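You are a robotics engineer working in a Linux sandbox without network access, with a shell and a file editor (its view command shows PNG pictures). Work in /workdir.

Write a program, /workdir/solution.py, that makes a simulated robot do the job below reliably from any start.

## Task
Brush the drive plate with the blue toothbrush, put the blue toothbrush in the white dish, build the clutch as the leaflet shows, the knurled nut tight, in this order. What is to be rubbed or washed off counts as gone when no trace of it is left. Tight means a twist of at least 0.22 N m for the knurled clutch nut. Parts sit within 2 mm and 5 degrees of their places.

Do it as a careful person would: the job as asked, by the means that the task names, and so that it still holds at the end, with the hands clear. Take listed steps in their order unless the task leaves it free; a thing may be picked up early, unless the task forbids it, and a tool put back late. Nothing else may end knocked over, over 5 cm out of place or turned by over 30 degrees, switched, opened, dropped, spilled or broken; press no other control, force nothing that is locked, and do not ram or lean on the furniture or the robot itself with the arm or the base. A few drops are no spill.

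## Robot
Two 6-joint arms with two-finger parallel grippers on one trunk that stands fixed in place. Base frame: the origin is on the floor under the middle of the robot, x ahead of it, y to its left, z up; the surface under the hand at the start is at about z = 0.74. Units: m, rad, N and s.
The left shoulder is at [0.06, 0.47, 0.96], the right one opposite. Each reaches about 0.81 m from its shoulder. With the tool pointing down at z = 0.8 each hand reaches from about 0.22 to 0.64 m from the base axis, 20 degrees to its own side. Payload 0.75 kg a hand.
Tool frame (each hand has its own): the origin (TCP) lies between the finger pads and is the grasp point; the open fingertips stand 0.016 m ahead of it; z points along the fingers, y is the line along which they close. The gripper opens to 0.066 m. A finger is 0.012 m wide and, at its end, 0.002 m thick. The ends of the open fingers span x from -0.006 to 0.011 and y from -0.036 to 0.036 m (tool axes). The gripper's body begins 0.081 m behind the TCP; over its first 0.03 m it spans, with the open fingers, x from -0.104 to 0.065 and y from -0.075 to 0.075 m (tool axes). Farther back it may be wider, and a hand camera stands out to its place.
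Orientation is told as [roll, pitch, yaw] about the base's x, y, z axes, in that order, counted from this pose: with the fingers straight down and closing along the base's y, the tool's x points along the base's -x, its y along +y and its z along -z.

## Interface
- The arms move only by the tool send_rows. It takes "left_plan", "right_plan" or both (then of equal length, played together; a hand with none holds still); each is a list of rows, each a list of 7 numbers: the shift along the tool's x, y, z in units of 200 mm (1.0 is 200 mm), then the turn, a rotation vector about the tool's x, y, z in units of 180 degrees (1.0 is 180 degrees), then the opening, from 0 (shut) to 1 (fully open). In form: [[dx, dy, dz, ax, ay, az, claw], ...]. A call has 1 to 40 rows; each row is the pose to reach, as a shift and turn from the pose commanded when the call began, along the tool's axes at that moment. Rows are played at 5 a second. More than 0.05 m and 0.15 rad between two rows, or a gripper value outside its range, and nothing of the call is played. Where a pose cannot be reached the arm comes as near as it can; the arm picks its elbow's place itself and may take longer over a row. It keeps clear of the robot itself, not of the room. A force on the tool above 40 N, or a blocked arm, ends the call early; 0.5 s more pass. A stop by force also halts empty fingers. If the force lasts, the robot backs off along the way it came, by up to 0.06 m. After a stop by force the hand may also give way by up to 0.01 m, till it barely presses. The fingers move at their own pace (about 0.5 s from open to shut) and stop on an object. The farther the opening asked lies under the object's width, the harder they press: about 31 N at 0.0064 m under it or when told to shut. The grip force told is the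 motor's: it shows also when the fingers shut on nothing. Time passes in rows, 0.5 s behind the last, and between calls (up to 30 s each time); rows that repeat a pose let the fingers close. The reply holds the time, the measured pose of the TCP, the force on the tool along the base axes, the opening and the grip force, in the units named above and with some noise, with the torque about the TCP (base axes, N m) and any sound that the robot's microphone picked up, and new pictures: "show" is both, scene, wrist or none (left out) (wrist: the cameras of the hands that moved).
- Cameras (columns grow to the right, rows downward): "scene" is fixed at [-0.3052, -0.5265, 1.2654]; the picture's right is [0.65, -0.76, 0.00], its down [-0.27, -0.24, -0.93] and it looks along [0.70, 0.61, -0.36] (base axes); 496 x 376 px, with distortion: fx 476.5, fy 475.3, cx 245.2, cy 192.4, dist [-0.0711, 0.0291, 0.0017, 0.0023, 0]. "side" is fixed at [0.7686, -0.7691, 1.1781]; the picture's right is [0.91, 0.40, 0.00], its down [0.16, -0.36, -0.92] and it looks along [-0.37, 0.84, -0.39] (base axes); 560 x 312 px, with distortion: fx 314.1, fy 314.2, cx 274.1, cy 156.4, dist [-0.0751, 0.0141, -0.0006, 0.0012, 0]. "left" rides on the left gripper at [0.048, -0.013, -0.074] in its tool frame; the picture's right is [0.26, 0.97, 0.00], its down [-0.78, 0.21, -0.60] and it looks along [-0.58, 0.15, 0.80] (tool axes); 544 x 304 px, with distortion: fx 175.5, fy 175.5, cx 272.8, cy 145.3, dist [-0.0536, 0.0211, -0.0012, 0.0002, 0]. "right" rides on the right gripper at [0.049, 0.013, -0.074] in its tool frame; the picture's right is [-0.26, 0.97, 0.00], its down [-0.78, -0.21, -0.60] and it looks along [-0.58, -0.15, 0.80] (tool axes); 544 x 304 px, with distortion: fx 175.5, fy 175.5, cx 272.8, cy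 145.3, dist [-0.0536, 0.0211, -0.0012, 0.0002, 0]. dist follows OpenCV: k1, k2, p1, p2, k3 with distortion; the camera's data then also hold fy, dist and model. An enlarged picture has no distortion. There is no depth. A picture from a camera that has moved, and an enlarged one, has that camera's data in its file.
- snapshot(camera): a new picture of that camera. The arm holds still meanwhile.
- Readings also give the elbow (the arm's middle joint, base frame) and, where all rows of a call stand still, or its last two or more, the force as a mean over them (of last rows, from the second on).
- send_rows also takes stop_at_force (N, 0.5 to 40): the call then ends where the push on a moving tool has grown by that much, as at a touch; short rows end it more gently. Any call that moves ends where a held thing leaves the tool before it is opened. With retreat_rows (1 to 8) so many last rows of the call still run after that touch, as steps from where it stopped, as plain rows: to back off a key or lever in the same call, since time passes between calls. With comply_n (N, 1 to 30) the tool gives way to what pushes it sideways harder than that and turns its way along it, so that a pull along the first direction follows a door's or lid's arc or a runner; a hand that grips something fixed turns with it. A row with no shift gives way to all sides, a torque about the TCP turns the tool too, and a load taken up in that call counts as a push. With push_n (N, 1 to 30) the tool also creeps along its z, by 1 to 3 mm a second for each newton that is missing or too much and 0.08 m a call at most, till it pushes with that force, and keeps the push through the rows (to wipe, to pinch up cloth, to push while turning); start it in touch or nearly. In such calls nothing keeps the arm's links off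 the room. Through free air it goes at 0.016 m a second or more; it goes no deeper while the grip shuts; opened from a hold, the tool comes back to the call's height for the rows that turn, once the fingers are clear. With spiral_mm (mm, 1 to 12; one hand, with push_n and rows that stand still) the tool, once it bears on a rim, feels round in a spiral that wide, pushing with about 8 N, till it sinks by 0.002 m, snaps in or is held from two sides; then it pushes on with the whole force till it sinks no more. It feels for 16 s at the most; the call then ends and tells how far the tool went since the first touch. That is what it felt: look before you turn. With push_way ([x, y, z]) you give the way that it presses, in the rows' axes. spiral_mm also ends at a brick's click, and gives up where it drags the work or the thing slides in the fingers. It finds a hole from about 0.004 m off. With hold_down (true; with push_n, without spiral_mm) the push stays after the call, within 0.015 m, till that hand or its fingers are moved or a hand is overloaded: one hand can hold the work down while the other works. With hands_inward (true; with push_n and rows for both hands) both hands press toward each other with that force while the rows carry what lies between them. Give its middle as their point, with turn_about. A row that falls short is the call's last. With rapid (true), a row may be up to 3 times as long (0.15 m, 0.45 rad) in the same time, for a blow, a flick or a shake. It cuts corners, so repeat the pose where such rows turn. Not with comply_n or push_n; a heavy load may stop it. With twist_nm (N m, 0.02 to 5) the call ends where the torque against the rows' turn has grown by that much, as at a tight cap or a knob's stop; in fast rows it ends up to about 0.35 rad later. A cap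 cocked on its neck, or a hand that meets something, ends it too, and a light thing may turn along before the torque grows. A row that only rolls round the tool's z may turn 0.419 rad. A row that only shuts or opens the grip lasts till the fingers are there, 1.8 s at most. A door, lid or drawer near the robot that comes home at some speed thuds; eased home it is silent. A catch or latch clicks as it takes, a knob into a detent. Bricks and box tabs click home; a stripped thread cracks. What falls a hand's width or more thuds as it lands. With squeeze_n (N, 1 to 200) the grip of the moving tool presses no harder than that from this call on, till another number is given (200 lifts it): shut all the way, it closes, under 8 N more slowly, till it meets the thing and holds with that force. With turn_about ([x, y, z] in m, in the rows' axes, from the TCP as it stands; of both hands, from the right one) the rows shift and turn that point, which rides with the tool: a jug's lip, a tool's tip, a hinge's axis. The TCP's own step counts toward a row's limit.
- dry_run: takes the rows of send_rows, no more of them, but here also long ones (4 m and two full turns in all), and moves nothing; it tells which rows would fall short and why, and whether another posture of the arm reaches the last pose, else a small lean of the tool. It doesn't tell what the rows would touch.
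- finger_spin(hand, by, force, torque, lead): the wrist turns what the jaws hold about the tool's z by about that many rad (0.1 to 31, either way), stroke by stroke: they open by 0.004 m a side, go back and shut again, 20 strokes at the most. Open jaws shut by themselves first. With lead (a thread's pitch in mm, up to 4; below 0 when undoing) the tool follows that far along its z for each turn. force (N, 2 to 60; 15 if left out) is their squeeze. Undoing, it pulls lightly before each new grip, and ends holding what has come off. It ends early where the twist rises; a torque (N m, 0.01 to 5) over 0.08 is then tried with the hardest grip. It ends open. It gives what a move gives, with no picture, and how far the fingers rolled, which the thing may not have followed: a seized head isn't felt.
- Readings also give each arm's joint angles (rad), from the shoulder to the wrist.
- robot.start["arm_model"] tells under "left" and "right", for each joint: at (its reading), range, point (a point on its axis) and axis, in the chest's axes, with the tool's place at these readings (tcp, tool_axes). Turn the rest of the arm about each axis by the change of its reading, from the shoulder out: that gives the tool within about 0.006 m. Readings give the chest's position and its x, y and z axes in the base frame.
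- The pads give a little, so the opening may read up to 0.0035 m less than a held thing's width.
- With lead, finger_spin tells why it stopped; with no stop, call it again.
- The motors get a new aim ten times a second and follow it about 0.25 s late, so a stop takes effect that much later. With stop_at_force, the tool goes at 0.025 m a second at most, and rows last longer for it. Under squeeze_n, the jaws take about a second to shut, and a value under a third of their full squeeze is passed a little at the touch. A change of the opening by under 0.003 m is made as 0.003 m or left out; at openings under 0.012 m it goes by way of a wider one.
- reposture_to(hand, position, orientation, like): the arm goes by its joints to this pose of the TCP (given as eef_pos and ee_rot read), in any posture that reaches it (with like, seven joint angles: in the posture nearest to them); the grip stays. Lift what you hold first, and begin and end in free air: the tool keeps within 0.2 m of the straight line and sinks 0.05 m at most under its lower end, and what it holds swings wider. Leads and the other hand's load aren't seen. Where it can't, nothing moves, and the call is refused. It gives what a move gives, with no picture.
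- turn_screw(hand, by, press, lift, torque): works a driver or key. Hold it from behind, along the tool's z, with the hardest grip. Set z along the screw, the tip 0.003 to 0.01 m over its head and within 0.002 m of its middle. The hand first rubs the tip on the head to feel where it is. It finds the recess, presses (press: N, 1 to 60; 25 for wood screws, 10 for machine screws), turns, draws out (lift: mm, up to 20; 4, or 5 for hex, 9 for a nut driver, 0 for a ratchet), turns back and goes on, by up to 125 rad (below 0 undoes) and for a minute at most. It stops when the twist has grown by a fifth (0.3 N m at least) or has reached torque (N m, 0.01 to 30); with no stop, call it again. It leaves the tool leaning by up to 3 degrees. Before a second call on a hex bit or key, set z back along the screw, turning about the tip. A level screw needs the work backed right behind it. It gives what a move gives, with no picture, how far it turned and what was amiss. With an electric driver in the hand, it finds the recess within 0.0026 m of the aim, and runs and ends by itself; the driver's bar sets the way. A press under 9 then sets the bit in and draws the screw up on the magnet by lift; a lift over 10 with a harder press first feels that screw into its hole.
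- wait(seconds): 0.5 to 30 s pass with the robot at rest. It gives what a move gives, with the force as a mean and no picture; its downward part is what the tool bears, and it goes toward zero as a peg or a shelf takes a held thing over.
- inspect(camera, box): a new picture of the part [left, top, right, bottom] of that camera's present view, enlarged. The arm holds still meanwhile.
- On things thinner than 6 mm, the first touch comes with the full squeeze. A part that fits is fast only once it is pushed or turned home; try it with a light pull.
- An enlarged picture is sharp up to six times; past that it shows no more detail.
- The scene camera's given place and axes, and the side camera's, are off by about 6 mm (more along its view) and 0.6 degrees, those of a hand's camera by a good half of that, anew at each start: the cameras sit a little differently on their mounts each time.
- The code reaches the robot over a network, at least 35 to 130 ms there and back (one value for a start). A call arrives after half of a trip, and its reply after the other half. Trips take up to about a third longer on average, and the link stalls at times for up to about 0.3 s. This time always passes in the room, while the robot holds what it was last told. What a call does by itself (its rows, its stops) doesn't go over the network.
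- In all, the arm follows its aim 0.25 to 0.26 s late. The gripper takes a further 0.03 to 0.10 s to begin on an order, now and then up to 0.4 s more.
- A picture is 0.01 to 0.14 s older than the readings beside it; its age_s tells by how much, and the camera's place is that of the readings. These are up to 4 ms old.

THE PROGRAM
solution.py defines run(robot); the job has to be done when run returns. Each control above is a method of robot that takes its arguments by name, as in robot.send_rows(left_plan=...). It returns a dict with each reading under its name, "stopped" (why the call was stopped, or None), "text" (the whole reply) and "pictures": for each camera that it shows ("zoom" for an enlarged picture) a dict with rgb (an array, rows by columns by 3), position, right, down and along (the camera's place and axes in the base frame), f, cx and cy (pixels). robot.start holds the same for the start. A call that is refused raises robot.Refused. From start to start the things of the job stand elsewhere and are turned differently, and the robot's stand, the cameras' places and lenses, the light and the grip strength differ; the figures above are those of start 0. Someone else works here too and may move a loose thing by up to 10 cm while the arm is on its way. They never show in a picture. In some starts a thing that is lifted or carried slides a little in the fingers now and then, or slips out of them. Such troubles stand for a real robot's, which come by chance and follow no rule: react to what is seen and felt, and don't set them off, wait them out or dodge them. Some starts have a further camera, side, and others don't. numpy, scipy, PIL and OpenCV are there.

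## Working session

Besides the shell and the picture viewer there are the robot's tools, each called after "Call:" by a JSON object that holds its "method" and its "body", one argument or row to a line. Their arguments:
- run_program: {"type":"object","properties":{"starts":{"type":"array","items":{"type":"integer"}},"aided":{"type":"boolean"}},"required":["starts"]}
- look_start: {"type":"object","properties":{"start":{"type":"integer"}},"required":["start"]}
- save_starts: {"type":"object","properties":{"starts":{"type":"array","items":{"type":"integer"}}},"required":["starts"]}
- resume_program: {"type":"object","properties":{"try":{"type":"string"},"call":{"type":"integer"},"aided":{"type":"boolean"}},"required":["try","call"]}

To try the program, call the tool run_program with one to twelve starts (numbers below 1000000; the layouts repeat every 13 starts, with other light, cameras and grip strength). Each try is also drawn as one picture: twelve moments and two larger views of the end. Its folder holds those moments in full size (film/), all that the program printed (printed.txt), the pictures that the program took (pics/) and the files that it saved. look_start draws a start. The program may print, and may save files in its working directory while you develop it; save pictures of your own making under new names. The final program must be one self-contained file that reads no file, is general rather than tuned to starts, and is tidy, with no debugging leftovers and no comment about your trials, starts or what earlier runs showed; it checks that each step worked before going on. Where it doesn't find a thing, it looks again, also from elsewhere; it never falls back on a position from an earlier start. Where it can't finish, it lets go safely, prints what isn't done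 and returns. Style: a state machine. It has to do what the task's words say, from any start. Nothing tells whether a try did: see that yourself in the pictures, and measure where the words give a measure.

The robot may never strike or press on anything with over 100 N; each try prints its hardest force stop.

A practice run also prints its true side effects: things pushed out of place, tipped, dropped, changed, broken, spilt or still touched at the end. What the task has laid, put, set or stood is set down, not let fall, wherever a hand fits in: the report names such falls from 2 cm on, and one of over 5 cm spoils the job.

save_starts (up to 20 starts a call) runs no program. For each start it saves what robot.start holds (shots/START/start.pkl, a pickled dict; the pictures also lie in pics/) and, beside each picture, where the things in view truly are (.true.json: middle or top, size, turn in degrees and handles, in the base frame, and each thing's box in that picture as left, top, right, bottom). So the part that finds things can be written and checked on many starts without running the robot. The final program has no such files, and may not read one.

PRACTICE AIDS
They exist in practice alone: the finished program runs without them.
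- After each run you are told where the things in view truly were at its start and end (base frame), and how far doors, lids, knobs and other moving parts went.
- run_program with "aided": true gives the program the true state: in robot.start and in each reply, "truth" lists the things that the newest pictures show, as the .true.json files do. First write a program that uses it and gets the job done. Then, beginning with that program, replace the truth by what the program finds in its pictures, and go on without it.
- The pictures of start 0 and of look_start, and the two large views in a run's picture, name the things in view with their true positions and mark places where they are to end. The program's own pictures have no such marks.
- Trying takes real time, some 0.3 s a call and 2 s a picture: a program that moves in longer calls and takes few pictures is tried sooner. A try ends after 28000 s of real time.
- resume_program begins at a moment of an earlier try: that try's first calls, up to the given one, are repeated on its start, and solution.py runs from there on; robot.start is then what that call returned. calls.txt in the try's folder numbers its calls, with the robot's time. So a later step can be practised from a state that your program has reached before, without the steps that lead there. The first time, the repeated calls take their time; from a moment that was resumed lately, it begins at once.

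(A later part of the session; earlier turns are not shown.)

```bash
cd /workdir && cat src/a_geom.py src/b_kin.py src/f_hand.py src/g_arm.py
```

```text
"""Brush the drive plate, put the toothbrush in its dish and build the clutch.

The hands' cameras find the things by fitting their known shapes to the pictures, and the same
fits correct the arms' readings. The right hand brushes and the left hand builds. The class Job,
at the end of this file, is the state machine.
"""

from functools import cache
from itertools import product

import cv2
import numpy as np
from scipy.spatial import cKDTree
from scipy.spatial.transform import Rotation

MM = 1e-3
DEG = np.pi / 180
UP = np.array([0.0, 0.0, 1.0])
FINGERS_DOWN = np.diag([-1.0, 1.0, -1.0])


# ----------------------------------------------------------------------------- poses

def rot(vector):
    return cv2.Rodrigues(np.asarray(vector, float))[0]


def rotvec(matrix):
    return Rotation.from_matrix(matrix[:3, :3]).as_rotvec()


def pose(place=(0, 0, 0), axes=None):
    T = np.eye(4)
    T[:3, 3] = place
    if axes is not None:
        T[:3, :3] = axes
    return T


def flat(x, y, z, yaw=0.0):
    return pose((x, y, z), rot(UP * yaw))


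def inv(T):
    return pose(-T[:3, :3].T @ T[:3, 3], T[:3, :3].T)


def move(T, points):
    return np.asarray(points) @ T[:3, :3].T + T[:3, 3]


def shifted(T, shift):
    return pose(T[:3, 3] + shift, T[:3, :3])


def nudge(step):
    """The pose that shifts by step[:3] and turns by step[3:]."""
    return pose(step[:3], rot(step[3:]))


def step_of(T):
    return np.r_[T[:3, 3], rotvec(T)]


def carry(T):
    """The matrix that takes a small step from the frame T to the frame that T is given in."""
    R = T[:3, :3]
    return np.block([[R, np.cross(T[:3, 3], R.T).T], [np.zeros((3, 3)), R]])


def yaw_of(T):
    return np.arctan2(T[1, 0], T[0, 0])


def tilt_of(T):
    return np.arccos(np.clip(abs(T[2, 2]), 0, 1))


def wrap(angle, period=2 * np.pi):
    return (angle + period / 2) % period - period / 2


def unit(v):
    return v / np.maximum(np.linalg.norm(v, axis=-1, keepdims=True), 1e-12)


def polar(radius, angle, z=0.0):
    radius, angle, z = np.broadcast_arrays(radius, angle, z)
    return np.stack([radius * np.cos(angle), radius * np.sin(angle), z], -1)


def length(v):
    return float(np.linalg.norm(v))


# ----------------------------------------------------------------------------- kinematics

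class Chain:
    """The joints of one arm, from the model that the robot gives of itself."""

    JOINTS = [0, 1, 3, 4, 5, 6]

    def __init__(self, model, chest):
        at = np.array(model["at"])[self.JOINTS]
        self.limits = np.array(model["range"])[self.JOINTS]
        self.axes = unit(np.array(model["axis"])[self.JOINTS])
        self.points = np.array(model["point"])[self.JOINTS] + chest
        self.tool = pose(np.array(model["tcp"]) + chest,
                         Rotation.from_matrix(np.array(model["tool_axes"]).T).as_matrix())
        self.tool, self.points, self.axes = self.forward(-at)
        self.shoulder = self.points[1]
        self.upper = self.points[2] - self.shoulder
        self.fore = length(self.points[4] - self.points[2])
        self.hand = length(self.tool[:3, 3] - self.points[4])

    def forward(self, q):
        """The tool's pose, and a point on and the axis of each joint."""
        T, points, axes = np.eye(4), [], []
        for angle, point, axis in zip(q, self.points, self.axes):
            points.append(move(T, point))
            axes.append(T[:3, :3] @ axis)
            R = rot(axis * angle)
            T = T @ pose(point - R @ point, R)
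        return T @ self.tool, np.array(points), np.array(axes)

    def stretch(self, T):
        """The wrist's distance from the shoulder."""
        return length(T[:3, 3] - self.hand * T[:3, 2] - self.shoulder)

    def inverse(self, T):
        """The joint angles for a pose, with the elbow up and the wrist bent down."""
        w = T[:3, 3] - self.hand * T[:3, 2] - self.shoulder
        a, b, d = length(self.upper), self.fore, length(w)
        bend = np.arccos(np.clip((d * d - a * a - b * b) / (2 * a * b), -1, 1))
        lean = np.arctan2(self.upper[0], self.upper[2])
        aim = np.arctan2(np.hypot(w[0], w[1]), w[2])
        swing = np.arctan2(w[1], w[0])
        pitch = aim - np.arctan2(b * np.sin(bend), a + b * np.cos(bend)) - lean
        forearm = rot(UP * swing) @ rot([0, pitch + bend + lean, 0])
        M = forearm.T @ T[:3, :3] @ self.tool[:3, :3].T
        q = np.array([swing, pitch, bend + lean, np.arctan2(M[1, 2], M[0, 2]),
                      np.arccos(np.clip(M[2, 2], -1, 1)), np.arctan2(M[2, 1], -M[2, 0])])
        return q * np.sign(self.axes[np.arange(6), [2, 1, 1, 2, 1, 2]])


# ----------------------------------------------------------------------------- the hand

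OPENING = 66 * MM
TIP = np.array([3.2, 0.0, 16.0]) * MM       # middle of the fingertips' ends, in the tool frame


def finger_corners(width, side):
    """Corners of a finger's front part: four at the tip, then four farther back."""
    corners = np.array([[-1.8, -0.1, 16], [8.2, -0.1, 16], [8.2, 1.57, 16], [-1.8, 1.57, 16],
                        [-14.8, 3.5, -21.5], [15.7, 3.5, -21.5], [15.7, 18.7, -21.5],
                        [-14.8, 18.7, -21.5]]) * MM
    return (corners + [0, width / 2, 0]) * [1, side, 1]


def finger_points(width):
    """Points all over both fingers, those of the tips first."""
    corners = np.array([finger_corners(width, side) for side in (1, -1)]).reshape(2, 2, 4, 3)
    corners = np.concatenate([corners, (corners + np.roll(corners, 1, 2)) / 2], 2)
    tip, back = corners[:, 0].reshape(-1, 3), corners[:, 1].reshape(-1, 3)
    return np.vstack([tip + t * (back - tip) for t in (0, 0.15, 0.3, 0.45, 0.6, 0.75, 0.9, 1.05, 1.2, 1.4, 1.7)])


def body_points():
    """Points on the front of the gripper's body and of its camera."""
    front = [(x, y, -81) for x in np.linspace(-104, 65, 10) for y in np.linspace(-75, 75, 9)]
    back = [(x, y, -111) for x in (-104, 65) for y in np.linspace(-75, 75, 9)]
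    camera = [(x, y, z) for x, z in ((35, -78), (62, -60)) for y in np.linspace(-35, 35, 5)]
    return np.array(front + back + camera) * MM


BODY = body_points()


def leaning(heading, tilt):
    """The tool's axes when the fingers point down and, by the tilt, toward the heading."""
    return rot(UP * heading) @ rot([0, -tilt, 0]) @ FINGERS_DOWN


def finger_shape(width, mount):
    """The outline of both fingers as their camera sees it."""
    shape = Shape(2 * np.pi)
    for side in (1, -1):
        corners = finger_corners(width, side)
        seen = move(inv(mount), corners)
        hull = cv2.convexHull((seen[:, :2] / seen[:, 2:]).astype(np.float32), returnPoints=False)
        for a, b in zip(hull.ravel(), np.roll(hull.ravel(), -1)):
            if min(a, b) < 4:
                shape.line(corners[a] / MM, corners[b] / MM, 8 if max(a, b) < 4 else 24, plain=0)
    return shape


def mask(view, points):
    """Strike the hull of some points out of a picture."""
    hull = cv2.convexHull(np.round(view.pixels(points[points[:, 2] > 4 * MM])).astype(np.int32))
    cv2.fillConvexPoly(view.free, hull, 0)


def mask_fingers(view, width, mount, margin=1.0 * MM):
    """Strike the fingers out of a picture from their camera."""
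    for side in (1, -1):
        corners = finger_corners(width, side)
        back = corners[4:] + 0.9 * (corners[4:] - corners[:4]) + [0, side * 8 * MM, 0]
        mask(view, move(inv(mount), np.r_[corners, back]))
    size = 2 * int(margin * view.f / 0.1 + 1.5) + 1
    view.free = cv2.erode(view.free, cv2.getStructuringElement(cv2.MORPH_ELLIPSE, (size, size)))


# ----------------------------------------------------------------------------- the arms

class Arm:
    """One arm: its readings, the errors found in them, and its moves.

    Poses are true ones. `errors` holds the joints' offsets (6), the base's shift and
    tilt (5) and the camera's place on its mount (6).
    """

    ERROR_SPREAD = np.r_[np.array([1.2, 1, 1, 4, 1.5, 4]) * DEG, np.array([3, 3, 4]) * MM,
                         np.full(2, 0.3 * DEG), np.array([4, 4, 7]) * MM, np.full(3, 0.4 * DEG)]
    PLAY = np.array([0.09, 0.72, 0.36, 0.08, 0.15, 0.1]) * DEG    # lag of each joint by friction
    SAG = np.array([0, -0.5, 0.05, 0, -0.18, 0]) * DEG            # and by the arm's weight
    RUN_UP = np.array([0.2, 0.3, 0.4, 0.5, 0.5, 0.5]) * DEG
    STRETCH = 0.594             # the farthest that the wrist goes from the shoulder
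    REACH = 0.745               # and the farthest that a slanting hand takes things from
    TOUCH = 4.0                 # friction alone reads as less upward force than this

    def __init__(self, robot, name):
        self.robot, self.name = robot, name
        start = robot.start
        self.chain = Chain(start["arm_model"][name], np.array(start["chest position"]).round(2))
        self.lens = start["pictures"][name]
        self.read(start)
        self.told_mount = inv(self.told) @ View(self.lens).told
        self.errors = np.zeros(len(self.ERROR_SPREAD))
        self.claw = min(1.0, self.width / OPENING + 0.01)
        self.lag = np.c_[self.SAG, self.PLAY]           # per joint: steady part, part by direction
        self.lag_doubt = np.array([np.diag([0.5 * DEG, 0.25 * p]) ** 2 for p in self.PLAY])
        self.side = np.zeros(6)                         # which way each joint last went
        self.aim, self.goal = self.told, self.q

    def read(self, reply):
        axes = Rotation.from_euler("xyz", reply[self.name + "_ee_rot"]).as_matrix() @ FINGERS_DOWN
        self.told = pose(reply[self.name + "_eef_pos"], axes)
        self.q = self.chain.inverse(self.told)
        self.width = reply[self.name + "_width"]
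        self.force = np.array(reply[self.name + "_wrist_force"])
        self.torque = np.array(reply[self.name + "_torque"])
        self.reply = reply

    def says(self, words):
        return words in self.reply["text"]

    # -- the calibrated model

    @property
    def base(self):
        foot = self.chain.shoulder
        return pose(foot) @ nudge(np.r_[self.errors[6:11], 0]) @ pose(-foot)

    @property
    def mount(self):
        return self.told_mount @ nudge(self.errors[11:])

    def tool_at(self, q):
        return self.base @ self.chain.forward(q + self.errors[:6])[0]

    @property
    def tool(self):
        return self.tool_at(self.q)

    def joints_for(self, T):
        return self.chain.inverse(inv(self.base) @ T) - self.errors[:6]

    def camera_at(self, q):
        """The camera's pose, and its twist about the origin per joint angle and per error."""
        T, points, axes = self.chain.forward(q + self.errors[:6])
        camera = self.base @ T @ self.mount
        by_joint = np.c_[np.cross(points, axes), axes].T
        by_base = carry(pose(self.chain.shoulder))[:, :5]
        return camera, by_joint, np.c_[by_joint, by_base, carry(camera)]

    def strain(self, T):
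        """How awkward a pose is for the arm; infinite if it is out of reach."""
        told = inv(self.base) @ T
        stretch = self.chain.stretch(told)
        if not 0.17 < stretch < self.STRETCH:
            return np.inf
        q = self.chain.inverse(told) - self.errors[:6]
        low, high = self.chain.limits.T
        if np.any((q < low + 0.05) | (q > high - 0.05)) or q[4] < 0.3 or abs(q[3]) > 1.7:
            return np.inf
        return (max(0, (stretch - 0.56) / 0.034) ** 2 + max(0, (0.8 - q[4]) / 0.4) ** 2
                + 0.5 * q[3] ** 2 + 0.1 * q[5] ** 2)

    # -- moves

    def send(self, route, learn=None, **options):
        """Play joint angles as rows, each led by the lag that its joints will have."""
        aims, last, pace = [], self.aim, 3 if options.get("rapid") else 1
        for q in route:
            self.side = np.clip(self.side + (q - self.goal) / (0.06 * DEG), -1, 1)
            self.goal = q
            aim = self.chain.forward(q + self.lag[:, 0] + self.lag[:, 1] * self.side)[0]
            step = step_of(inv(last) @ aim)
            count = 1 + int(max(length(step[:3]) / 0.048, length(step[3:]) / 0.145) / pace)
            aims += [last @ nudge(step * (k + 1) / count) for k in range(count)]
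            last = aim
        rows = []
        for aim in aims:
            step = step_of(inv(self.aim) @ aim)
            rows.append([*(step[:3] / 0.2).tolist(), *(step[3:] / np.pi).tolist(), self.claw])
            if len(rows) == 40 or length(step[3:]) > 2.5 or aim is aims[-1]:
                self.read(self.robot.send_rows(**{self.name + "_plan": rows}, **options))
                self.aim, rows = aim, []
                if self.reply["stopped"] or self.says("commanded pose is now") or self.says("out of reach"):
                    self.resume()
                    return False
        if learn is not None and self.force[2] < self.TOUCH:
            self.learn(learn)
        return True

    def resume(self):
        """Take up from the readings after the robot has moved the arm by itself."""
        self.side, self.goal, self.aim = np.zeros(6), self.q, self.told
        self.lag_doubt[:, 0, 0] += (0.3 * self.PLAY) ** 2

    def learn(self, travel):
        """Correct the joints' lags by how far they came to rest from their goal."""
        for j, miss in enumerate(self.goal - self.q):
            doubt, h = self.lag_doubt[j], np.array([1.0, self.side[j]])
            doubt[0, 0] += (0.1 * DEG) ** 2 * (0.5 + 10 * travel)
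            gain = doubt @ h / (h @ doubt @ h + (0.13 * DEG) ** 2)
            self.lag[j] += gain * np.clip(miss, -2 * DEG, 2 * DEG)
            doubt -= np.outer(gain, h @ doubt)
        self.lag[:, 1] = np.clip(self.lag[:, 1], 0.3 * self.PLAY, 2 * self.PLAY)

    def line(self, T, step, start=None):
        """Joint angles along a straight line of the tool."""
        start = self.tool_at(self.goal) if start is None else start
        shift, turn = T[:3, 3] - start[:3, 3], rotvec(T @ inv(start))
        count = int(np.ceil(max(length(shift) / step, length(turn) / 0.13, 1)))
        return [self.joints_for(pose(start[:3, 3] + shift * t, rot(turn * t) @ start[:3, :3]))
                for t in np.arange(1, count + 1) / count]

    def sweep(self, q):
        """Joint angles along a straight line of the joints."""
        change = q - self.goal
        count = int(np.ceil(max(np.abs(change) @ [0.65, 0.65, 0.4, 0.2, 0.2, 0] / 0.035,
                                length(change) / 0.12, 1)))
        return list(self.goal + np.outer(np.arange(1, count + 1) / count, change))

    def slide(self, T, step, **options):
        route = self.line(T, step)
        return self.send(route + route[-1:], **options)

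    def stroke(self, T, height, free=False):
        """Come down on a pose from above. The joints stick, so each takes a run-up and arrives
        from a known side. A stroke that touches nothing teaches how far they lag."""
        top = shifted(T, UP * height)
        down, first = self.line(T, 4 * MM, top), self.joints_for(top)
        start = first - np.where(down[-1] >= first, 1, -1) * self.RUN_UP
        route = self.line(top, 8 * MM)[:-1] + [start, start, first] + down + down[-1:]
        return self.send(route, learn=0.1 if free else None)

    def miss(self, T, point=TIP):
        """By what a point of the hand is off from where it would be at this pose."""
        return move(self.tool, point) - move(T, point)

    def poise(self, T, point=TIP, within=0.7 * MM):
        """Repeat strokes in free air until they end close to the pose."""
        for _ in range(4):
            if not self.stroke(T, 9 * MM, free=True):
                return False
            if length(self.miss(T, point)) < within:
                break
        return True

    def ease(self):
        """Take the strain off the shoulder, which would else creep on or keep pressing."""
        self.side[1] = 0.0
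        self.goal = np.r_[self.goal[0], self.q[1], self.goal[2:]]

    def raised(self, T, lift):
        """The pose that much higher, drawn in as far as the arm's reach demands."""
        inward = unit(np.r_[(self.chain.shoulder - T[:3, 3])[:2], 0])
        for pull in np.arange(0, 0.2, 0.003):
            high = shifted(T, UP * lift + inward * pull)
            if self.chain.stretch(inv(self.base) @ high) < self.STRETCH + 3 * MM:
                break
        return high

    def grip(self, width, rows=4, **options):
        self.claw = float(np.clip(width / OPENING, 0, 1))
        return self.send([self.goal] * rows, **options)

    def bearing(self, point):
        """The direction from the shoulder to a point."""
        return np.arctan2(*(point - self.chain.shoulder)[1::-1])

    # -- pictures

    def look(self, points=None, margin=0.1, zoom=6.0):
        """A picture from the hand's camera, enlarged round points given in the camera's frame."""
        size = np.array(self.lens["rgb"].shape[1::-1], float)
        low, span = np.zeros(2), size
        if points is not None:
            xy = points[:, :2] / np.maximum(points[:, 2:], 0.02)
            square = np.minimum(np.sum(xy ** 2, 1, keepdims=True), 3)
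            xy *= 1 + self.lens["dist"][0] * square + self.lens["dist"][1] * square ** 2
            pixels = np.clip(xy * self.lens["f"] + [self.lens["cx"], self.lens["cy"]], 0, size)
            span = size * np.clip(np.max(np.ptp(pixels, axis=0) / size) * (1 + margin), 1 / zoom, 1)
            low = np.clip((pixels.min(0) + pixels.max(0) - span) / 2, 0, size - span)
        box = [int(v) for v in np.round(np.r_[low, low + span])]
        view = View(self.robot.inspect(camera=self.name, box=box)["pictures"]["zoom"])
        view.q = self.chain.inverse(view.told @ inv(self.told_mount))
        return view
```

```bash
cd /workdir && cat src/j_plan.py src/k_hand.py
```

```text
# ----------------------------------------------------------------------------- grips

class Grip:
    """A way to hold a part: the tool's pose in the part's frame, and the openings for it."""

    def __init__(self, T, width, gap, cost=0.0, slack=1 * MM):
        self.T, self.width, self.opening = T, width, min(width + 2 * gap, OPENING)
        self.cost = cost
        self.slack = slack          # by how much its height may be off
        self.flush = False          # the fingertips stand on what the part lies on


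def pinch(middle, heading, tilt, low):
    """The tool's pose that has the pads' middle line at a point, and their ends at height low."""
    pad = finger_corners(0.0, 1)[[0, 1, 5, 4]] @ leaning(0, tilt).T
    pad[:, 2] += (lift := low - pad[:, 2].min())
    across = [a[0] + (b[0] - a[0]) * (middle[2] - a[2]) / (b[2] - a[2])
              for a, b in zip(pad, np.roll(pad, -1, 0)) if (a[2] - middle[2]) * (b[2] - middle[2]) < 0]
    return flat(middle[0], middle[1], 0, heading) @ pose((-np.mean(across), 0, lift), leaning(0, tilt))


TILTS = np.array([0, 10, 18, 25, 30, 35, 40, 45, 50]) * DEG
HEADINGS = spokes(24)

# For the round parts: width, room beside each finger, slack, and the choices of the fingertips'
# height, the height of the hold and their cost.
ROUND_GRIPS = {PLATE: (28.4, 9, 3, [(18, 28, 0)]), COVER: (40, 9, 1.5, [(5, 9, 0)]),
               NUT: (35, 9, 1.5, [(3.5, 9, 0)]), SPRING: (10.4, 8, 1.8, [(11, 17, 0), (15, 19, 1)])}
# For the discs: the inner and outer radius of the wall, at the tabs or teeth and between them.
WALL_GRIPS = {FRICTION: [(30.8, 54.45), (30.8, 49.45)], STEEL: [(26.65, 50), (30.35, 50)]}


def grips_for(thing, world):
    """All the ways to take a thing as it lies."""
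    kind = thing.kind
    if kind is BRUSH:
        return [Grip(pinch(BRUSH_HOLD, 0, tilt, 11 * MM), 12 * MM, 10 * MM, tilt ** 2, 1.3 * MM) for tilt in TILTS[:6]]
    if kind in DISCS:
        return wall_grips(thing, world)
    if thing.lying:
        hold = move(thing.T, UP * 15 * MM) - UP * kind.radius
        ground = inv(thing.T) @ flat(*hold, np.arctan2(thing.T[1, 2], thing.T[0, 2]) + np.pi)
        return [Grip(ground @ pinch((0, 0, kind.radius), 0, tilt, 1.5 * MM), 10.4 * MM, 8 * MM)
                for tilt in np.arange(35, 60, 5) * DEG]
    width, gap, slack, holds = ROUND_GRIPS[kind]
    return [Grip(pinch((0, 0, hold * MM), heading, tilt, low * MM), width * MM, gap * MM,
                 cost + 2 * tilt ** 2, slack * MM)
            for low, hold, cost in holds for tilt in TILTS for heading in HEADINGS]


def wall_grips(disc, world):
    """A disc is too wide for the hand, so it is taken by its wall: one finger goes into its bore.
    The hold is sure only where the fingertips reach below the disc or stand square on the ground."""
    kind, grips = disc.kind, []
    for index, angle in enumerate(spokes(2 * round(2 * np.pi / kind.shape.period))):
        inner, outer = np.array(WALL_GRIPS[kind][index % 2]) * MM
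        middle = polar((inner + outer) / 2, angle, kind.height / 2)
        for heading, tilt in product((angle + np.pi / 2, angle - np.pi / 2), TILTS):
            grip = Grip(pinch(middle, heading, tilt, -1.2 * MM), outer - inner, 5.5 * MM, 3 * (index % 2) + 2 * tilt ** 2)
            tips = np.r_[finger_points(grip.opening)[:48], finger_points(grip.width)[:48]]
            room = world.clearance(move(disc.T @ grip.T, tips), [disc])
            if room > 0.5 * MM:
                grip.cost += max(0.0, 2 - room / (1.5 * MM)) ** 2
            else:
                grip.T, grip.flush = shifted(grip.T, UP * 1.2 * MM), True
                grip.cost += 3 + AWKWARD * min(2.0, tilt / TILTS[1])
            grips.append(grip)
    return grips


BRUSH_HOLD = np.array([67, 0, 17.5]) * MM       # over the bristles, so that they settle flat on the work
BRISTLES = np.array([67, 0, 5.3]) * MM
SCRUBBING = pose(axes=rot([0, -3.2 * DEG, 0])) @ pose(-BRISTLES)    # the brush, from the middle of the bristles
BRISTLE_RIM = np.array([(x, y, 0) for x in (-22, -11, 0, 11, 22) for y in (-6, 6)]) * MM
# The choices for a brush stroke: its radius on the plate, its angle off the wanted one, half its
# length, and the brush's turn from the arm's direction.
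STROKES = np.array(list(product((34, 38, 42, 47, 52), (0, -12, 12, -24, 24), (16, 12, 9),
                                range(-135, 136, 15)))) * [MM, DEG, MM, DEG]


class Planner:
    """Chooses grips, places and strokes that the arms can reach and that leave room for the hand."""

    def __init__(self, world):
        self.world = world
        self.failed = []            # poses of the tool at which a taking went wrong

    def cost(self, arm, T, width, rise, ignore=()):
        """The cost of a pose of the tool that is come down on from a height."""
        cost = arm.strain(T)
        if cost < np.inf:
            cost += 0.3 * arm.strain(shifted(T, UP * rise))
        if cost < np.inf:
            cost += self.world.crowding(T, width, ignore)
        return cost

    def taking(self, arm, thing, grip):
        T = thing.T @ grip.T
        shunned = sum(length(step_of(inv(T) @ other) / [0.01, 0.01, 0.01, 0.3, 0.3, 0.3]) < 1 for other in self.failed)
        return grip.cost + 2 * shunned + self.cost(arm, T, grip.opening, 30 * MM, [thing])

    def taking_later(self, arm, thing):
        """The least cost of taking a thing once the clutch stands on the jig."""
        self.world.things.append(Thing(CLUTCH, self.world.one(JIG).T))
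        cost = min(self.taking(arm, thing, grip) for grip in grips_for(thing, self.world))
        self.world.things.pop()
        return cost

    def best(self, arm, thing, places, rise=30 * MM):
        """The best grip on a thing for putting it in one of the places, that place, and their cost."""
        known, best = {}, (None, None, np.inf)
        for grip in grips_for(thing, self.world):
            taking = self.taking(arm, thing, grip)
            if taking >= best[2]:
                continue
            for place in places:
                T = place @ grip.T
                key = tuple(np.round(T[:3] * 2000).ravel().astype(int))
                if key not in known:
                    known[key] = self.cost(arm, T, grip.width + 5 * MM, rise, [thing])
                if taking + known[key] < best[2]:
                    best = grip, place, taking + known[key]
        return best

    def place_for(self, hand, places, rise):
        """The best of the places for the thing as it lies in the hand; None if none will do."""
        costs = [self.cost(hand, place @ hand.grasp, hand.width + 5 * MM, rise) for place in places]
        return places[int(np.argmin(costs))] if min(costs, default=np.inf) < np.inf else None

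    def stands(self, thing, shoulders):
        """The poses in which a thing may be put by. A disc may also lean on the drive plate's rim,
        which leaves room for the fingertips beneath it."""
        stands = [flat(*spot) for spot in self.world.free_spots(thing, shoulders)]
        for plate in self.world.all(PLATE) if thing.kind in DISCS else []:
            for spot in self.world.free_spots(thing, shoulders, plate):
                stands.append(pose(spot + UP * 50 * MM * LEAN, rot(unit(np.cross(plate.middle - spot, UP)) * LEAN)))
        return stands

    def shift(self, hand, thing, user, onward):
        """The grip and the place with which a hand best puts a part ready for its user, and their cost.
        onward(part) tells the cost of the work that is to follow."""
        best, period = (None, None, np.inf), thing.kind.shape.period or HEADINGS[1]
        if min(self.taking(hand, thing, grip) for grip in grips_for(thing, self.world)) == np.inf:
            return best
        for stand, first in product(self.stands(thing, [hand.chain.shoulder, user.chain.shoulder]),
                                    np.arange(0, period - 0.01, max(HEADINGS[1], period / 12))):
            places = [stand @ flat(0, 0, 0, yaw) for yaw in spokes(round(2 * np.pi / period), first)]
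            self.world.things.remove(thing)
            later = onward(Thing(thing.kind, places[0]))
            self.world.things.append(thing)
            if later < best[2]:
                grip, place, cost = self.best(hand, thing, [shifted(place, UP * MM) for place in places])
                if later + cost < best[2]:
                    best = grip, shifted(place, -UP * MM), later + cost
        return best

    def rubbing(self, hand, plate, grasp):
        """The cost of a brush stroke on each eighth of the plate's place, from the arm's far side on."""
        home = hand.bearing(plate.middle) - yaw_of(plate.T)
        return np.array([self.stroke(hand, plate, home + angle, grasp)[2] for angle in spokes(8, np.pi / 8)])

    def stroke(self, hand, plate, angle, grasp):
        """The tool's pose in the middle of a brush stroke near an angle on the plate, half its length,
        and its cost. Strokes swing about the shoulder, whose lag then tells how hard the bristles bear."""
        radius, off, half, aside = STROKES.T
        middle = move(plate.T, polar(radius, angle + off, FACE))
        home = np.arctan2(*(middle - hand.chain.shoulder).T[1::-1])
        way = polar(half, home + np.pi / 2)
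        points = np.r_[finger_points(14 * MM), move(inv(grasp), BRUSH.points)]

        def from_hub(points):
            """How far from the plate's axis points that ride with the bristles come, in each stroke."""
            passed = ((middle - plate.middle)[:, None] + way[:, None] * [[-1], [0], [1]]) @ [[1], [1j], [0]]
            return np.abs(passed + np.exp(1j * (home + aside))[:, None, None] * (points @ [1, 1j, 0]))

        riding, swept = move(SCRUBBING @ grasp, points), from_hub(BRISTLE_RIM)
        costs = (off / 0.3) ** 2 + (16 * MM - half) / (10 * MM) + (swept.max((1, 2)) - 54 * MM).clip(0) / (12 * MM)
        costs[swept.min((1, 2)) < 20.5 * MM] = np.inf
        costs[from_hub(riding[riding[:, 2] < PLATE.height]).min((1, 2)) < 18 * MM] = np.inf
        ignore, best = [plate] + self.world.all(BRUSH), (None, 0.0, AWKWARD)
        for k in np.argsort(costs):
            if costs[k] >= best[2]:
                break
            T = flat(*middle[k], home[k] + aside[k]) @ SCRUBBING @ grasp
            cost = costs[k] + hand.strain(T)
            if cost < best[2]:
                passed = np.vstack([move(T, points) + side * way[k] for side in (-1, 1)] + [move(T, BODY)])
                if self.world.clearance(passed + UP * 5 * MM, ignore) > 8 * MM:
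                    best = T, half[k], cost
        return best

    def turns(self, hand, nut):
        """The grip on the nut that allows the longest turns, and the yaws from and to which it turns."""
        home, options = hand.bearing(nut.middle), []
        for tilt in TILTS:
            grasp, ends = pinch((0, 0, 9 * MM), 0, tilt, 3.5 * MM), []
            for way in (5 * DEG, -5 * DEG):
                yaw = home
                while abs(yaw - home) < 2.3 and self.cost(hand, flat(*nut.T[:3, 3], yaw + way) @ grasp,
                                                          NUT_OPENING, 10 * MM, [nut]) < 4:
                    yaw += way
                ends.append(yaw)
            options.append((ends[0] - ends[1] - tilt, grasp, *ends))
        return max(options, key=lambda option: option[0])[1:]


NUT_OPENING = 46 * MM
LEAN = 4.3 * DEG            # of a disc that lies on the drive plate's rim


# ----------------------------------------------------------------------------- a hand at work

class Mishap(Exception):
    """A step went wrong in a way that a fresh look may mend."""


class Search:
    """Where an opening may be, given the places at which a part has met its rim."""

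    GRID = np.stack(np.meshgrid(*[np.arange(-4, 4.01, 0.2)] * 2), -1) * MM

    def __init__(self, window):
        self.window = window
        self.belief = (1 + np.sum(self.GRID ** 2, -1) / MM ** 2) ** -2.0

    def missed(self, place):
        self.belief *= 1 - 0.85 * np.exp(-np.sum((self.GRID - place) ** 2, -1) / self.window ** 2)

    def best(self):
        chance = cv2.GaussianBlur(self.belief, (0, 0), 0.6 * self.window / (0.2 * MM))
        return np.r_[self.GRID[np.unravel_index(np.argmax(chance), chance.shape)], 0]


class Hand(Arm):
    """An arm at work: it looks at things, takes them and sets them down."""

    def __init__(self, robot, name, world):
        super().__init__(robot, name)
        self.world, self.calibration = world, Calibration(self)
        self.held = None            # the thing in the hand
        self.hold = None            # the grip that was chosen for it
        self.grasp = None           # the tool's pose in that thing's frame, as last seen

    # -- travelling

    def bulk(self):
        """Points on the hand and on what it holds, in the tool frame."""
        points = np.r_[finger_points(max(self.width, self.claw * OPENING)), BODY]
        return np.r_[points, move(inv(self.grasp), self.held.kind.points)] if self.held else points

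    def travel(self, T):
        """Go to a pose, as low as is safe but over everything on the way."""
        points = self.bulk()
        poses = [self.tool_at(q) for q in [self.goal] + self.sweep(self.joints_for(T))]
        lifts = np.pad([self.world.lift(move(P, points)) for P in poses], 1, "edge")
        way = [self.raised(P, lifts[k:k + 3].max()) for k, P in enumerate(poses)]
        route = self.line(way[0], 15 * MM) + [self.joints_for(way[0])] * int(lifts[0] > 10 * MM)
        for start, end in zip(way, way[1:]):
            route += self.line(end, 40 * MM, start)
        route += [route[-1]] * int(lifts[-1] > 10 * MM) + self.line(T, 12 * MM, way[-1])
        self.need(self.send(route + route[-1:], learn=length(route[-1] - self.goal)))

    def need(self, arrived):
        """Raise a mishap if a move was cut short or the held thing has gone."""
        if self.held and (self.width < 0.5 * self.hold.width or self.says("left the tool")):
            lost = self.let_go()
            lost.T, lost.known = flat(*lost.T[:2, 3], TABLE, yaw_of(lost.T)), False
            lost.level = TABLE if lost.kind in (SPRING, NUT) else None
            raise Mishap(f"the {lost.kind.name} slipped out of the hand")
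        if not arrived:
            raise Mishap(f"the {self.name} arm was stopped")

    def park(self):
        side = np.sign(self.chain.shoulder[1])
        self.travel(pose(self.chain.shoulder + [0.32 if self.held else 0.24, 0.04 * side, -0.02], leaning(0.15 * side, 0)))

    def view_pose(self, point, distance, turn=0.0, lean=0.0):
        """A pose from which the camera sees a point behind the fingers."""
        home, points = self.bearing(point), self.bulk()
        for farther in (0, 0.03, 0.06):
            for angle in sorted(np.arange(-0.3, 1.1, 0.05), key=lambda angle: abs(angle - lean)):
                R = rot(polar(angle, home - np.pi / 2)) @ leaning(home + turn, 0)
                ray = unit(R @ [-0.3, self.mount[1, 3] * (40 if self.held else -5), 1.0])
                T = pose(point - ray * (distance + farther) - R @ self.mount[:3, 3], R)
                if self.strain(T) < 4 and self.world.clearance(move(T, points)) > 20 * MM:
                    return T
        return None

    def view(self, point, distance, turn=0.0, lean=0.0):
        """Go where the camera sees a point; False if there is no such place."""
        self.claw = self.claw if self.held else 1.0
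        T = self.view_pose(point, distance, turn, lean)
        if T is not None:
            self.travel(T)
        return T is not None

    # -- looking

    def picture(self, points, margin=0.0, of_held=False):
        """A picture enlarged round points in the room, with the fingers and a brush in them struck out."""
        points = (points[:, None] + polar(margin, spokes(4))).reshape(-1, 3)
        view = self.look(move(inv(self.tool @ self.mount), points))
        mask_fingers(view, self.width, self.mount)
        if self.held and self.held.kind is BRUSH and not of_held:
            mask(view, move(inv(self.grasp @ self.mount), BRUSH.points))
        return view

    def camera(self, view):
        return self.tool_at(view.q) @ self.mount

    def hiders(self, view, thing):
        """What may hide a thing, with its pose in the camera."""
        back = inv(self.camera(view))
        near = [(other.kind.shape, back @ other.T) for other in self.world.things
                if other is not thing and other.kind.shape.solids
                and length(other.middle - thing.middle) < other.kind.radius + thing.kind.radius + 0.02]
        if self.held and self.held is not thing:
            near.append((self.held.kind.shape, inv(self.grasp @ self.mount)))
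        return near

    def learn_mount(self, least):
        """Find how the camera sits on the hand, from the fingers in its pictures.
        False if less than that share of their outline shows."""
        fits = []
        for width in (0.6 * OPENING, OPENING):
            self.grip(width)
            shape, T = finger_shape(self.width, self.mount), inv(self.mount)
            view = self.look(move(T, shape.rows[:, :3]), 0.3)
            _, found = max((view.match(shape, shifted(T, UP * depth), 0.14 * view.f, blur=1.5)
                            for depth in np.arange(-21, 22, 3) * MM), key=lambda found: found[0])
            fits.append(refine(shape, pose(found[:3, 3], T[:3, :3]), [(view, np.eye(4), [])],
                               scatter(8 * MM, 0.01), 10, T))
            self.note("mount", view, shape, fits[-1])
        if min(fit.share for fit in fits) < least:
            return False
        for fit in fits:
            self.calibration.add_mount(fit)
        return True

    def seek(self, view, thing, doubt, turn):
        """Fit a thing that may be this far off its pose to a picture."""
        spread = self.calibration.doubt(view, thing.T, thing.spot) + thing.spread(doubt, turn)
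        return locate(view, thing.kind.shape, inv(self.camera(view)) @ thing.T,
                      spread + scatter(2.5 * MM, DEG) * thing.landmark, self.hiders(view, thing))

    def sight(self, thing, doubt, turn, view=None):
        """Look at a thing that may be this far off its pose, and correct the pose.
        A landmark also improves the calibration. False if the thing is not there."""
        calibration = self.calibration
        view = view or self.picture(thing.points, 3 * doubt + 3 * MM)
        fit = self.seek(view, thing, doubt, turn)
        self.note("sight", view, thing.kind, fit, thing.T)
        if fit.share < 0.5 or fit.count < 20:
            return False
        if thing.landmark:
            if thing.spot not in calibration.spots:
                thing.spot = Spot(self.camera(view) @ fit.T, thing.level)
            calibration.add(view, thing.spot, fit)
            fit = refine(thing.kind.shape, fit.T, [(view, np.eye(4), self.hiders(view, thing))],
                         calibration.doubt(view, thing.spot.T, thing.spot), 2,
                         inv(self.camera(view)) @ thing.spot.T)
        T = self.camera(view) @ fit.T
        thing.T = T if thing.lying or thing.level is None else flat(*T[:3, 3], yaw_of(T))
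        return True

    def recognise(self, thing):
        """Look at a thing from close by, in whichever way it may lie; False if it is not there."""
        if not self.view(thing.middle, 0.12 + 0.8 * min(thing.kind.radius, 0.1)):
            return False
        view, thing.spot = self.picture(thing.points, 27 * MM), None
        turn = np.pi if thing.kind in LANDMARKS and not thing.known else 8 * DEG
        postures, shares = thing.postures(self.bearing(thing.middle)), []
        for thing.T in postures if len(postures) > 1 else []:
            shares.append(self.seek(view, thing, 8 * MM, turn).share + 0.05 * (not shares))
        thing.T = postures[int(np.argmax(shares or [0]))]
        if not self.sight(thing, 8 * MM, turn, view):
            return False
        if thing.rest and not thing.rest.known:
            self.see_rest(view, thing)
        thing.known = True
        return True

    def see_rest(self, view, disc):
        """Find how the rest under a disc is turned."""
        rest, camera = disc.rest, self.camera(view)
        rest.T = flat(*disc.T[:2, 3], disc.T[2, 3] - REST, yaw_of(rest.T))
        fit = locate(view, rest.kind.shape, inv(camera) @ rest.T,
                     scatter(np.array([2, 2, 0.5]) * MM, np.array([0.3, 0.3, 6]) * DEG), self.hiders(view, rest))
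        self.note("sight", view, rest.kind, fit, rest.T)
        T = camera @ fit.T if fit.share > 0.5 else rest.T
        rest.T, rest.known = flat(*T[:2, 3], TABLE, yaw_of(T)), True

    def note(self, *what):
        pass

    def calibrate(self, thing, distance):
        """Look at a thing from five sides, to find the errors in the arm's readings."""
        seen, doubt, turn = 0, 15 * MM, 5 * DEG
        for aside, lean, scale in ((0, 0, 1.1), (1.2, 0.3, 1), (-1.2, 0.15, 1), (0, 0.6, 1), (-0.3, 0.1, 0.9)):
            if self.view(thing.middle, distance * scale, aside, lean) and self.sight(thing, doubt, turn):
                seen, doubt, turn = seen + 1, 2 * MM, DEG
        return seen >= 4

    def check_hold(self, loose):
        """See how the thing lies in the hand; `loose` widens the search for it."""
        kind, G = self.held.kind, self.grasp
        self.held.T = self.tool @ inv(G)
        view = self.picture(self.held.points, 5 * MM * loose + 3 * MM, of_held=True)
        pads = carry(flat(*move(G, TIP), np.arctan2(-G[0, 1], G[1, 1])))
        turns = np.array([0.4, 1.5, 0.3] if kind is BRUSH else [0.4, 1, 2]) * DEG
        spread = pads @ scatter(np.array([1, 0.3, 0.5]) * MM, turns) @ pads.T
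        fit, wide = (locate(view, kind.shape, inv(G @ self.mount), spread * scale ** 2, self.hiders(view, self.held))
                     for scale in (loose, 6))
        self.note("hold", view, kind, fit, self.held.T, wide)
        if wide.share > max(fit.share + 0.07, 0.55):
            fit = wide
        if fit.share > 0.42 and fit.count > 12:
            self.grasp = inv(self.mount @ fit.T)

    # -- taking and setting down

    def take(self, thing, grip):
        """Come down on a thing, close on it and lift it."""
        self.claw = grip.opening / OPENING
        self.travel(shifted(thing.T @ grip.T, UP * (thing.kind.height + 14 * MM)))
        if not self.sight(thing, 2 * MM, 1.5 * DEG):
            raise Mishap(f"the {thing.kind.name} is not where it was")
        T = thing.T @ grip.T
        self.need(self.poise(shifted(T, UP * 5 * MM), within=1.0 * MM))
        for attempt in range(5):
            self.need(self.stroke(shifted(T, -UP * 1.2 * MM * grip.flush), 9 * MM, not grip.flush))
            miss = self.miss(T)
            self.note("take", miss)
            if length(miss[:2]) < 1.5 * MM and (grip.flush or abs(miss[2]) < grip.slack):
                break
        if not grip.flush:
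            self.ease()
        self.grip(0, 6, squeeze_n=200)
        G = inv(thing.T) @ self.tool
        self.note("closed", self.miss(T))
        if not -4 * MM < self.width - grip.width < 2.5 * MM:
            self.release(grip.opening, 30 * MM)
            raise Mishap(f"the fingers missed the {thing.kind.name}")
        self.held, self.hold = thing, grip
        self.grasp = G @ pose((0, (inv(G) @ grip.T)[1, 3], 0))
        self.world.things.remove(thing)
        self.need(self.slide(self.raised(T, 35 * MM), 6 * MM))
        self.check_hold(2.5)

    def let_go(self):
        """Give the held thing back to the world, where the hand last had it."""
        thing, self.held = self.held, None
        thing.T, thing.spot, thing.rest, thing.level = self.tool @ inv(self.grasp), None, None, None
        self.world.things.append(thing)
        return thing

    def release(self, opening, rise):
        """Open the fingers and draw the hand straight up."""
        if self.held:
            self.let_go()
        self.ease()
        self.grip(opening)
        self.slide(self.raised(self.tool, rise), 6 * MM)

    def held_miss(self, T):
        """By what the held thing is off from a pose."""
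        return (self.tool @ inv(self.grasp))[:3, 3] - T[:3, 3]

    def enter(self, gate, depth, window, tries=10):
        """Peck the held part past a rim that it meets at the pose `gate`; False if it will not go."""
        search, bias = Search(window), np.zeros(3)
        for _ in range(tries):
            aim = search.best()
            self.need(self.stroke(shifted(gate, aim + bias - UP * depth) @ self.grasp, depth + 5 * MM))
            miss = self.held_miss(gate)
            self.note("peck", miss, aim, bias)
            if miss[2] < -0.5 * depth:
                return True
            search.missed(miss[:2])
            bias[:2] += 0.5 * (aim - miss)[:2]
        return False

    def settle(self, T):
        """Lower the held part to a pose until it bears; the height by which it stays short."""
        self.need(self.slide(shifted(T, -UP * 1.5 * MM) @ self.grasp, 3 * MM))
        for beyond in (3.5 * MM, 5.5 * MM):
            if self.held_miss(T)[2] > 1.5 * MM:
                self.need(self.slide(shifted(T, -UP * beyond) @ self.grasp, 3 * MM))
        self.note("settle", self.held_miss(T))
        return self.held_miss(T)[2]

    def set_down(self, place):
        """Stand the held thing in a place and let go of it."""
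        thing = self.held
        self.travel(shifted(place, UP * 20 * MM) @ self.grasp)
        self.check_hold(1.5)
        low = max(0.0, -move(self.grasp, finger_points(self.width))[:, 2].min())
        self.need(self.poise(shifted(place, UP * (low + 5 * MM)) @ self.grasp, within=1.5 * MM))
        self.need(self.stroke(shifted(place, UP * (low - 0.7 * MM)) @ self.grasp, 8 * MM))
        self.note("set", self.held_miss(place))
        self.release(self.width + 10 * MM, 40 * MM)
        thing.T = flat(*thing.T[:2, 3], place[2, 3], yaw_of(thing.T) - yaw_of(place)) @ pose(axes=place[:3, :3])
        thing.level = TABLE if tilt_of(place) < DEG else None
```

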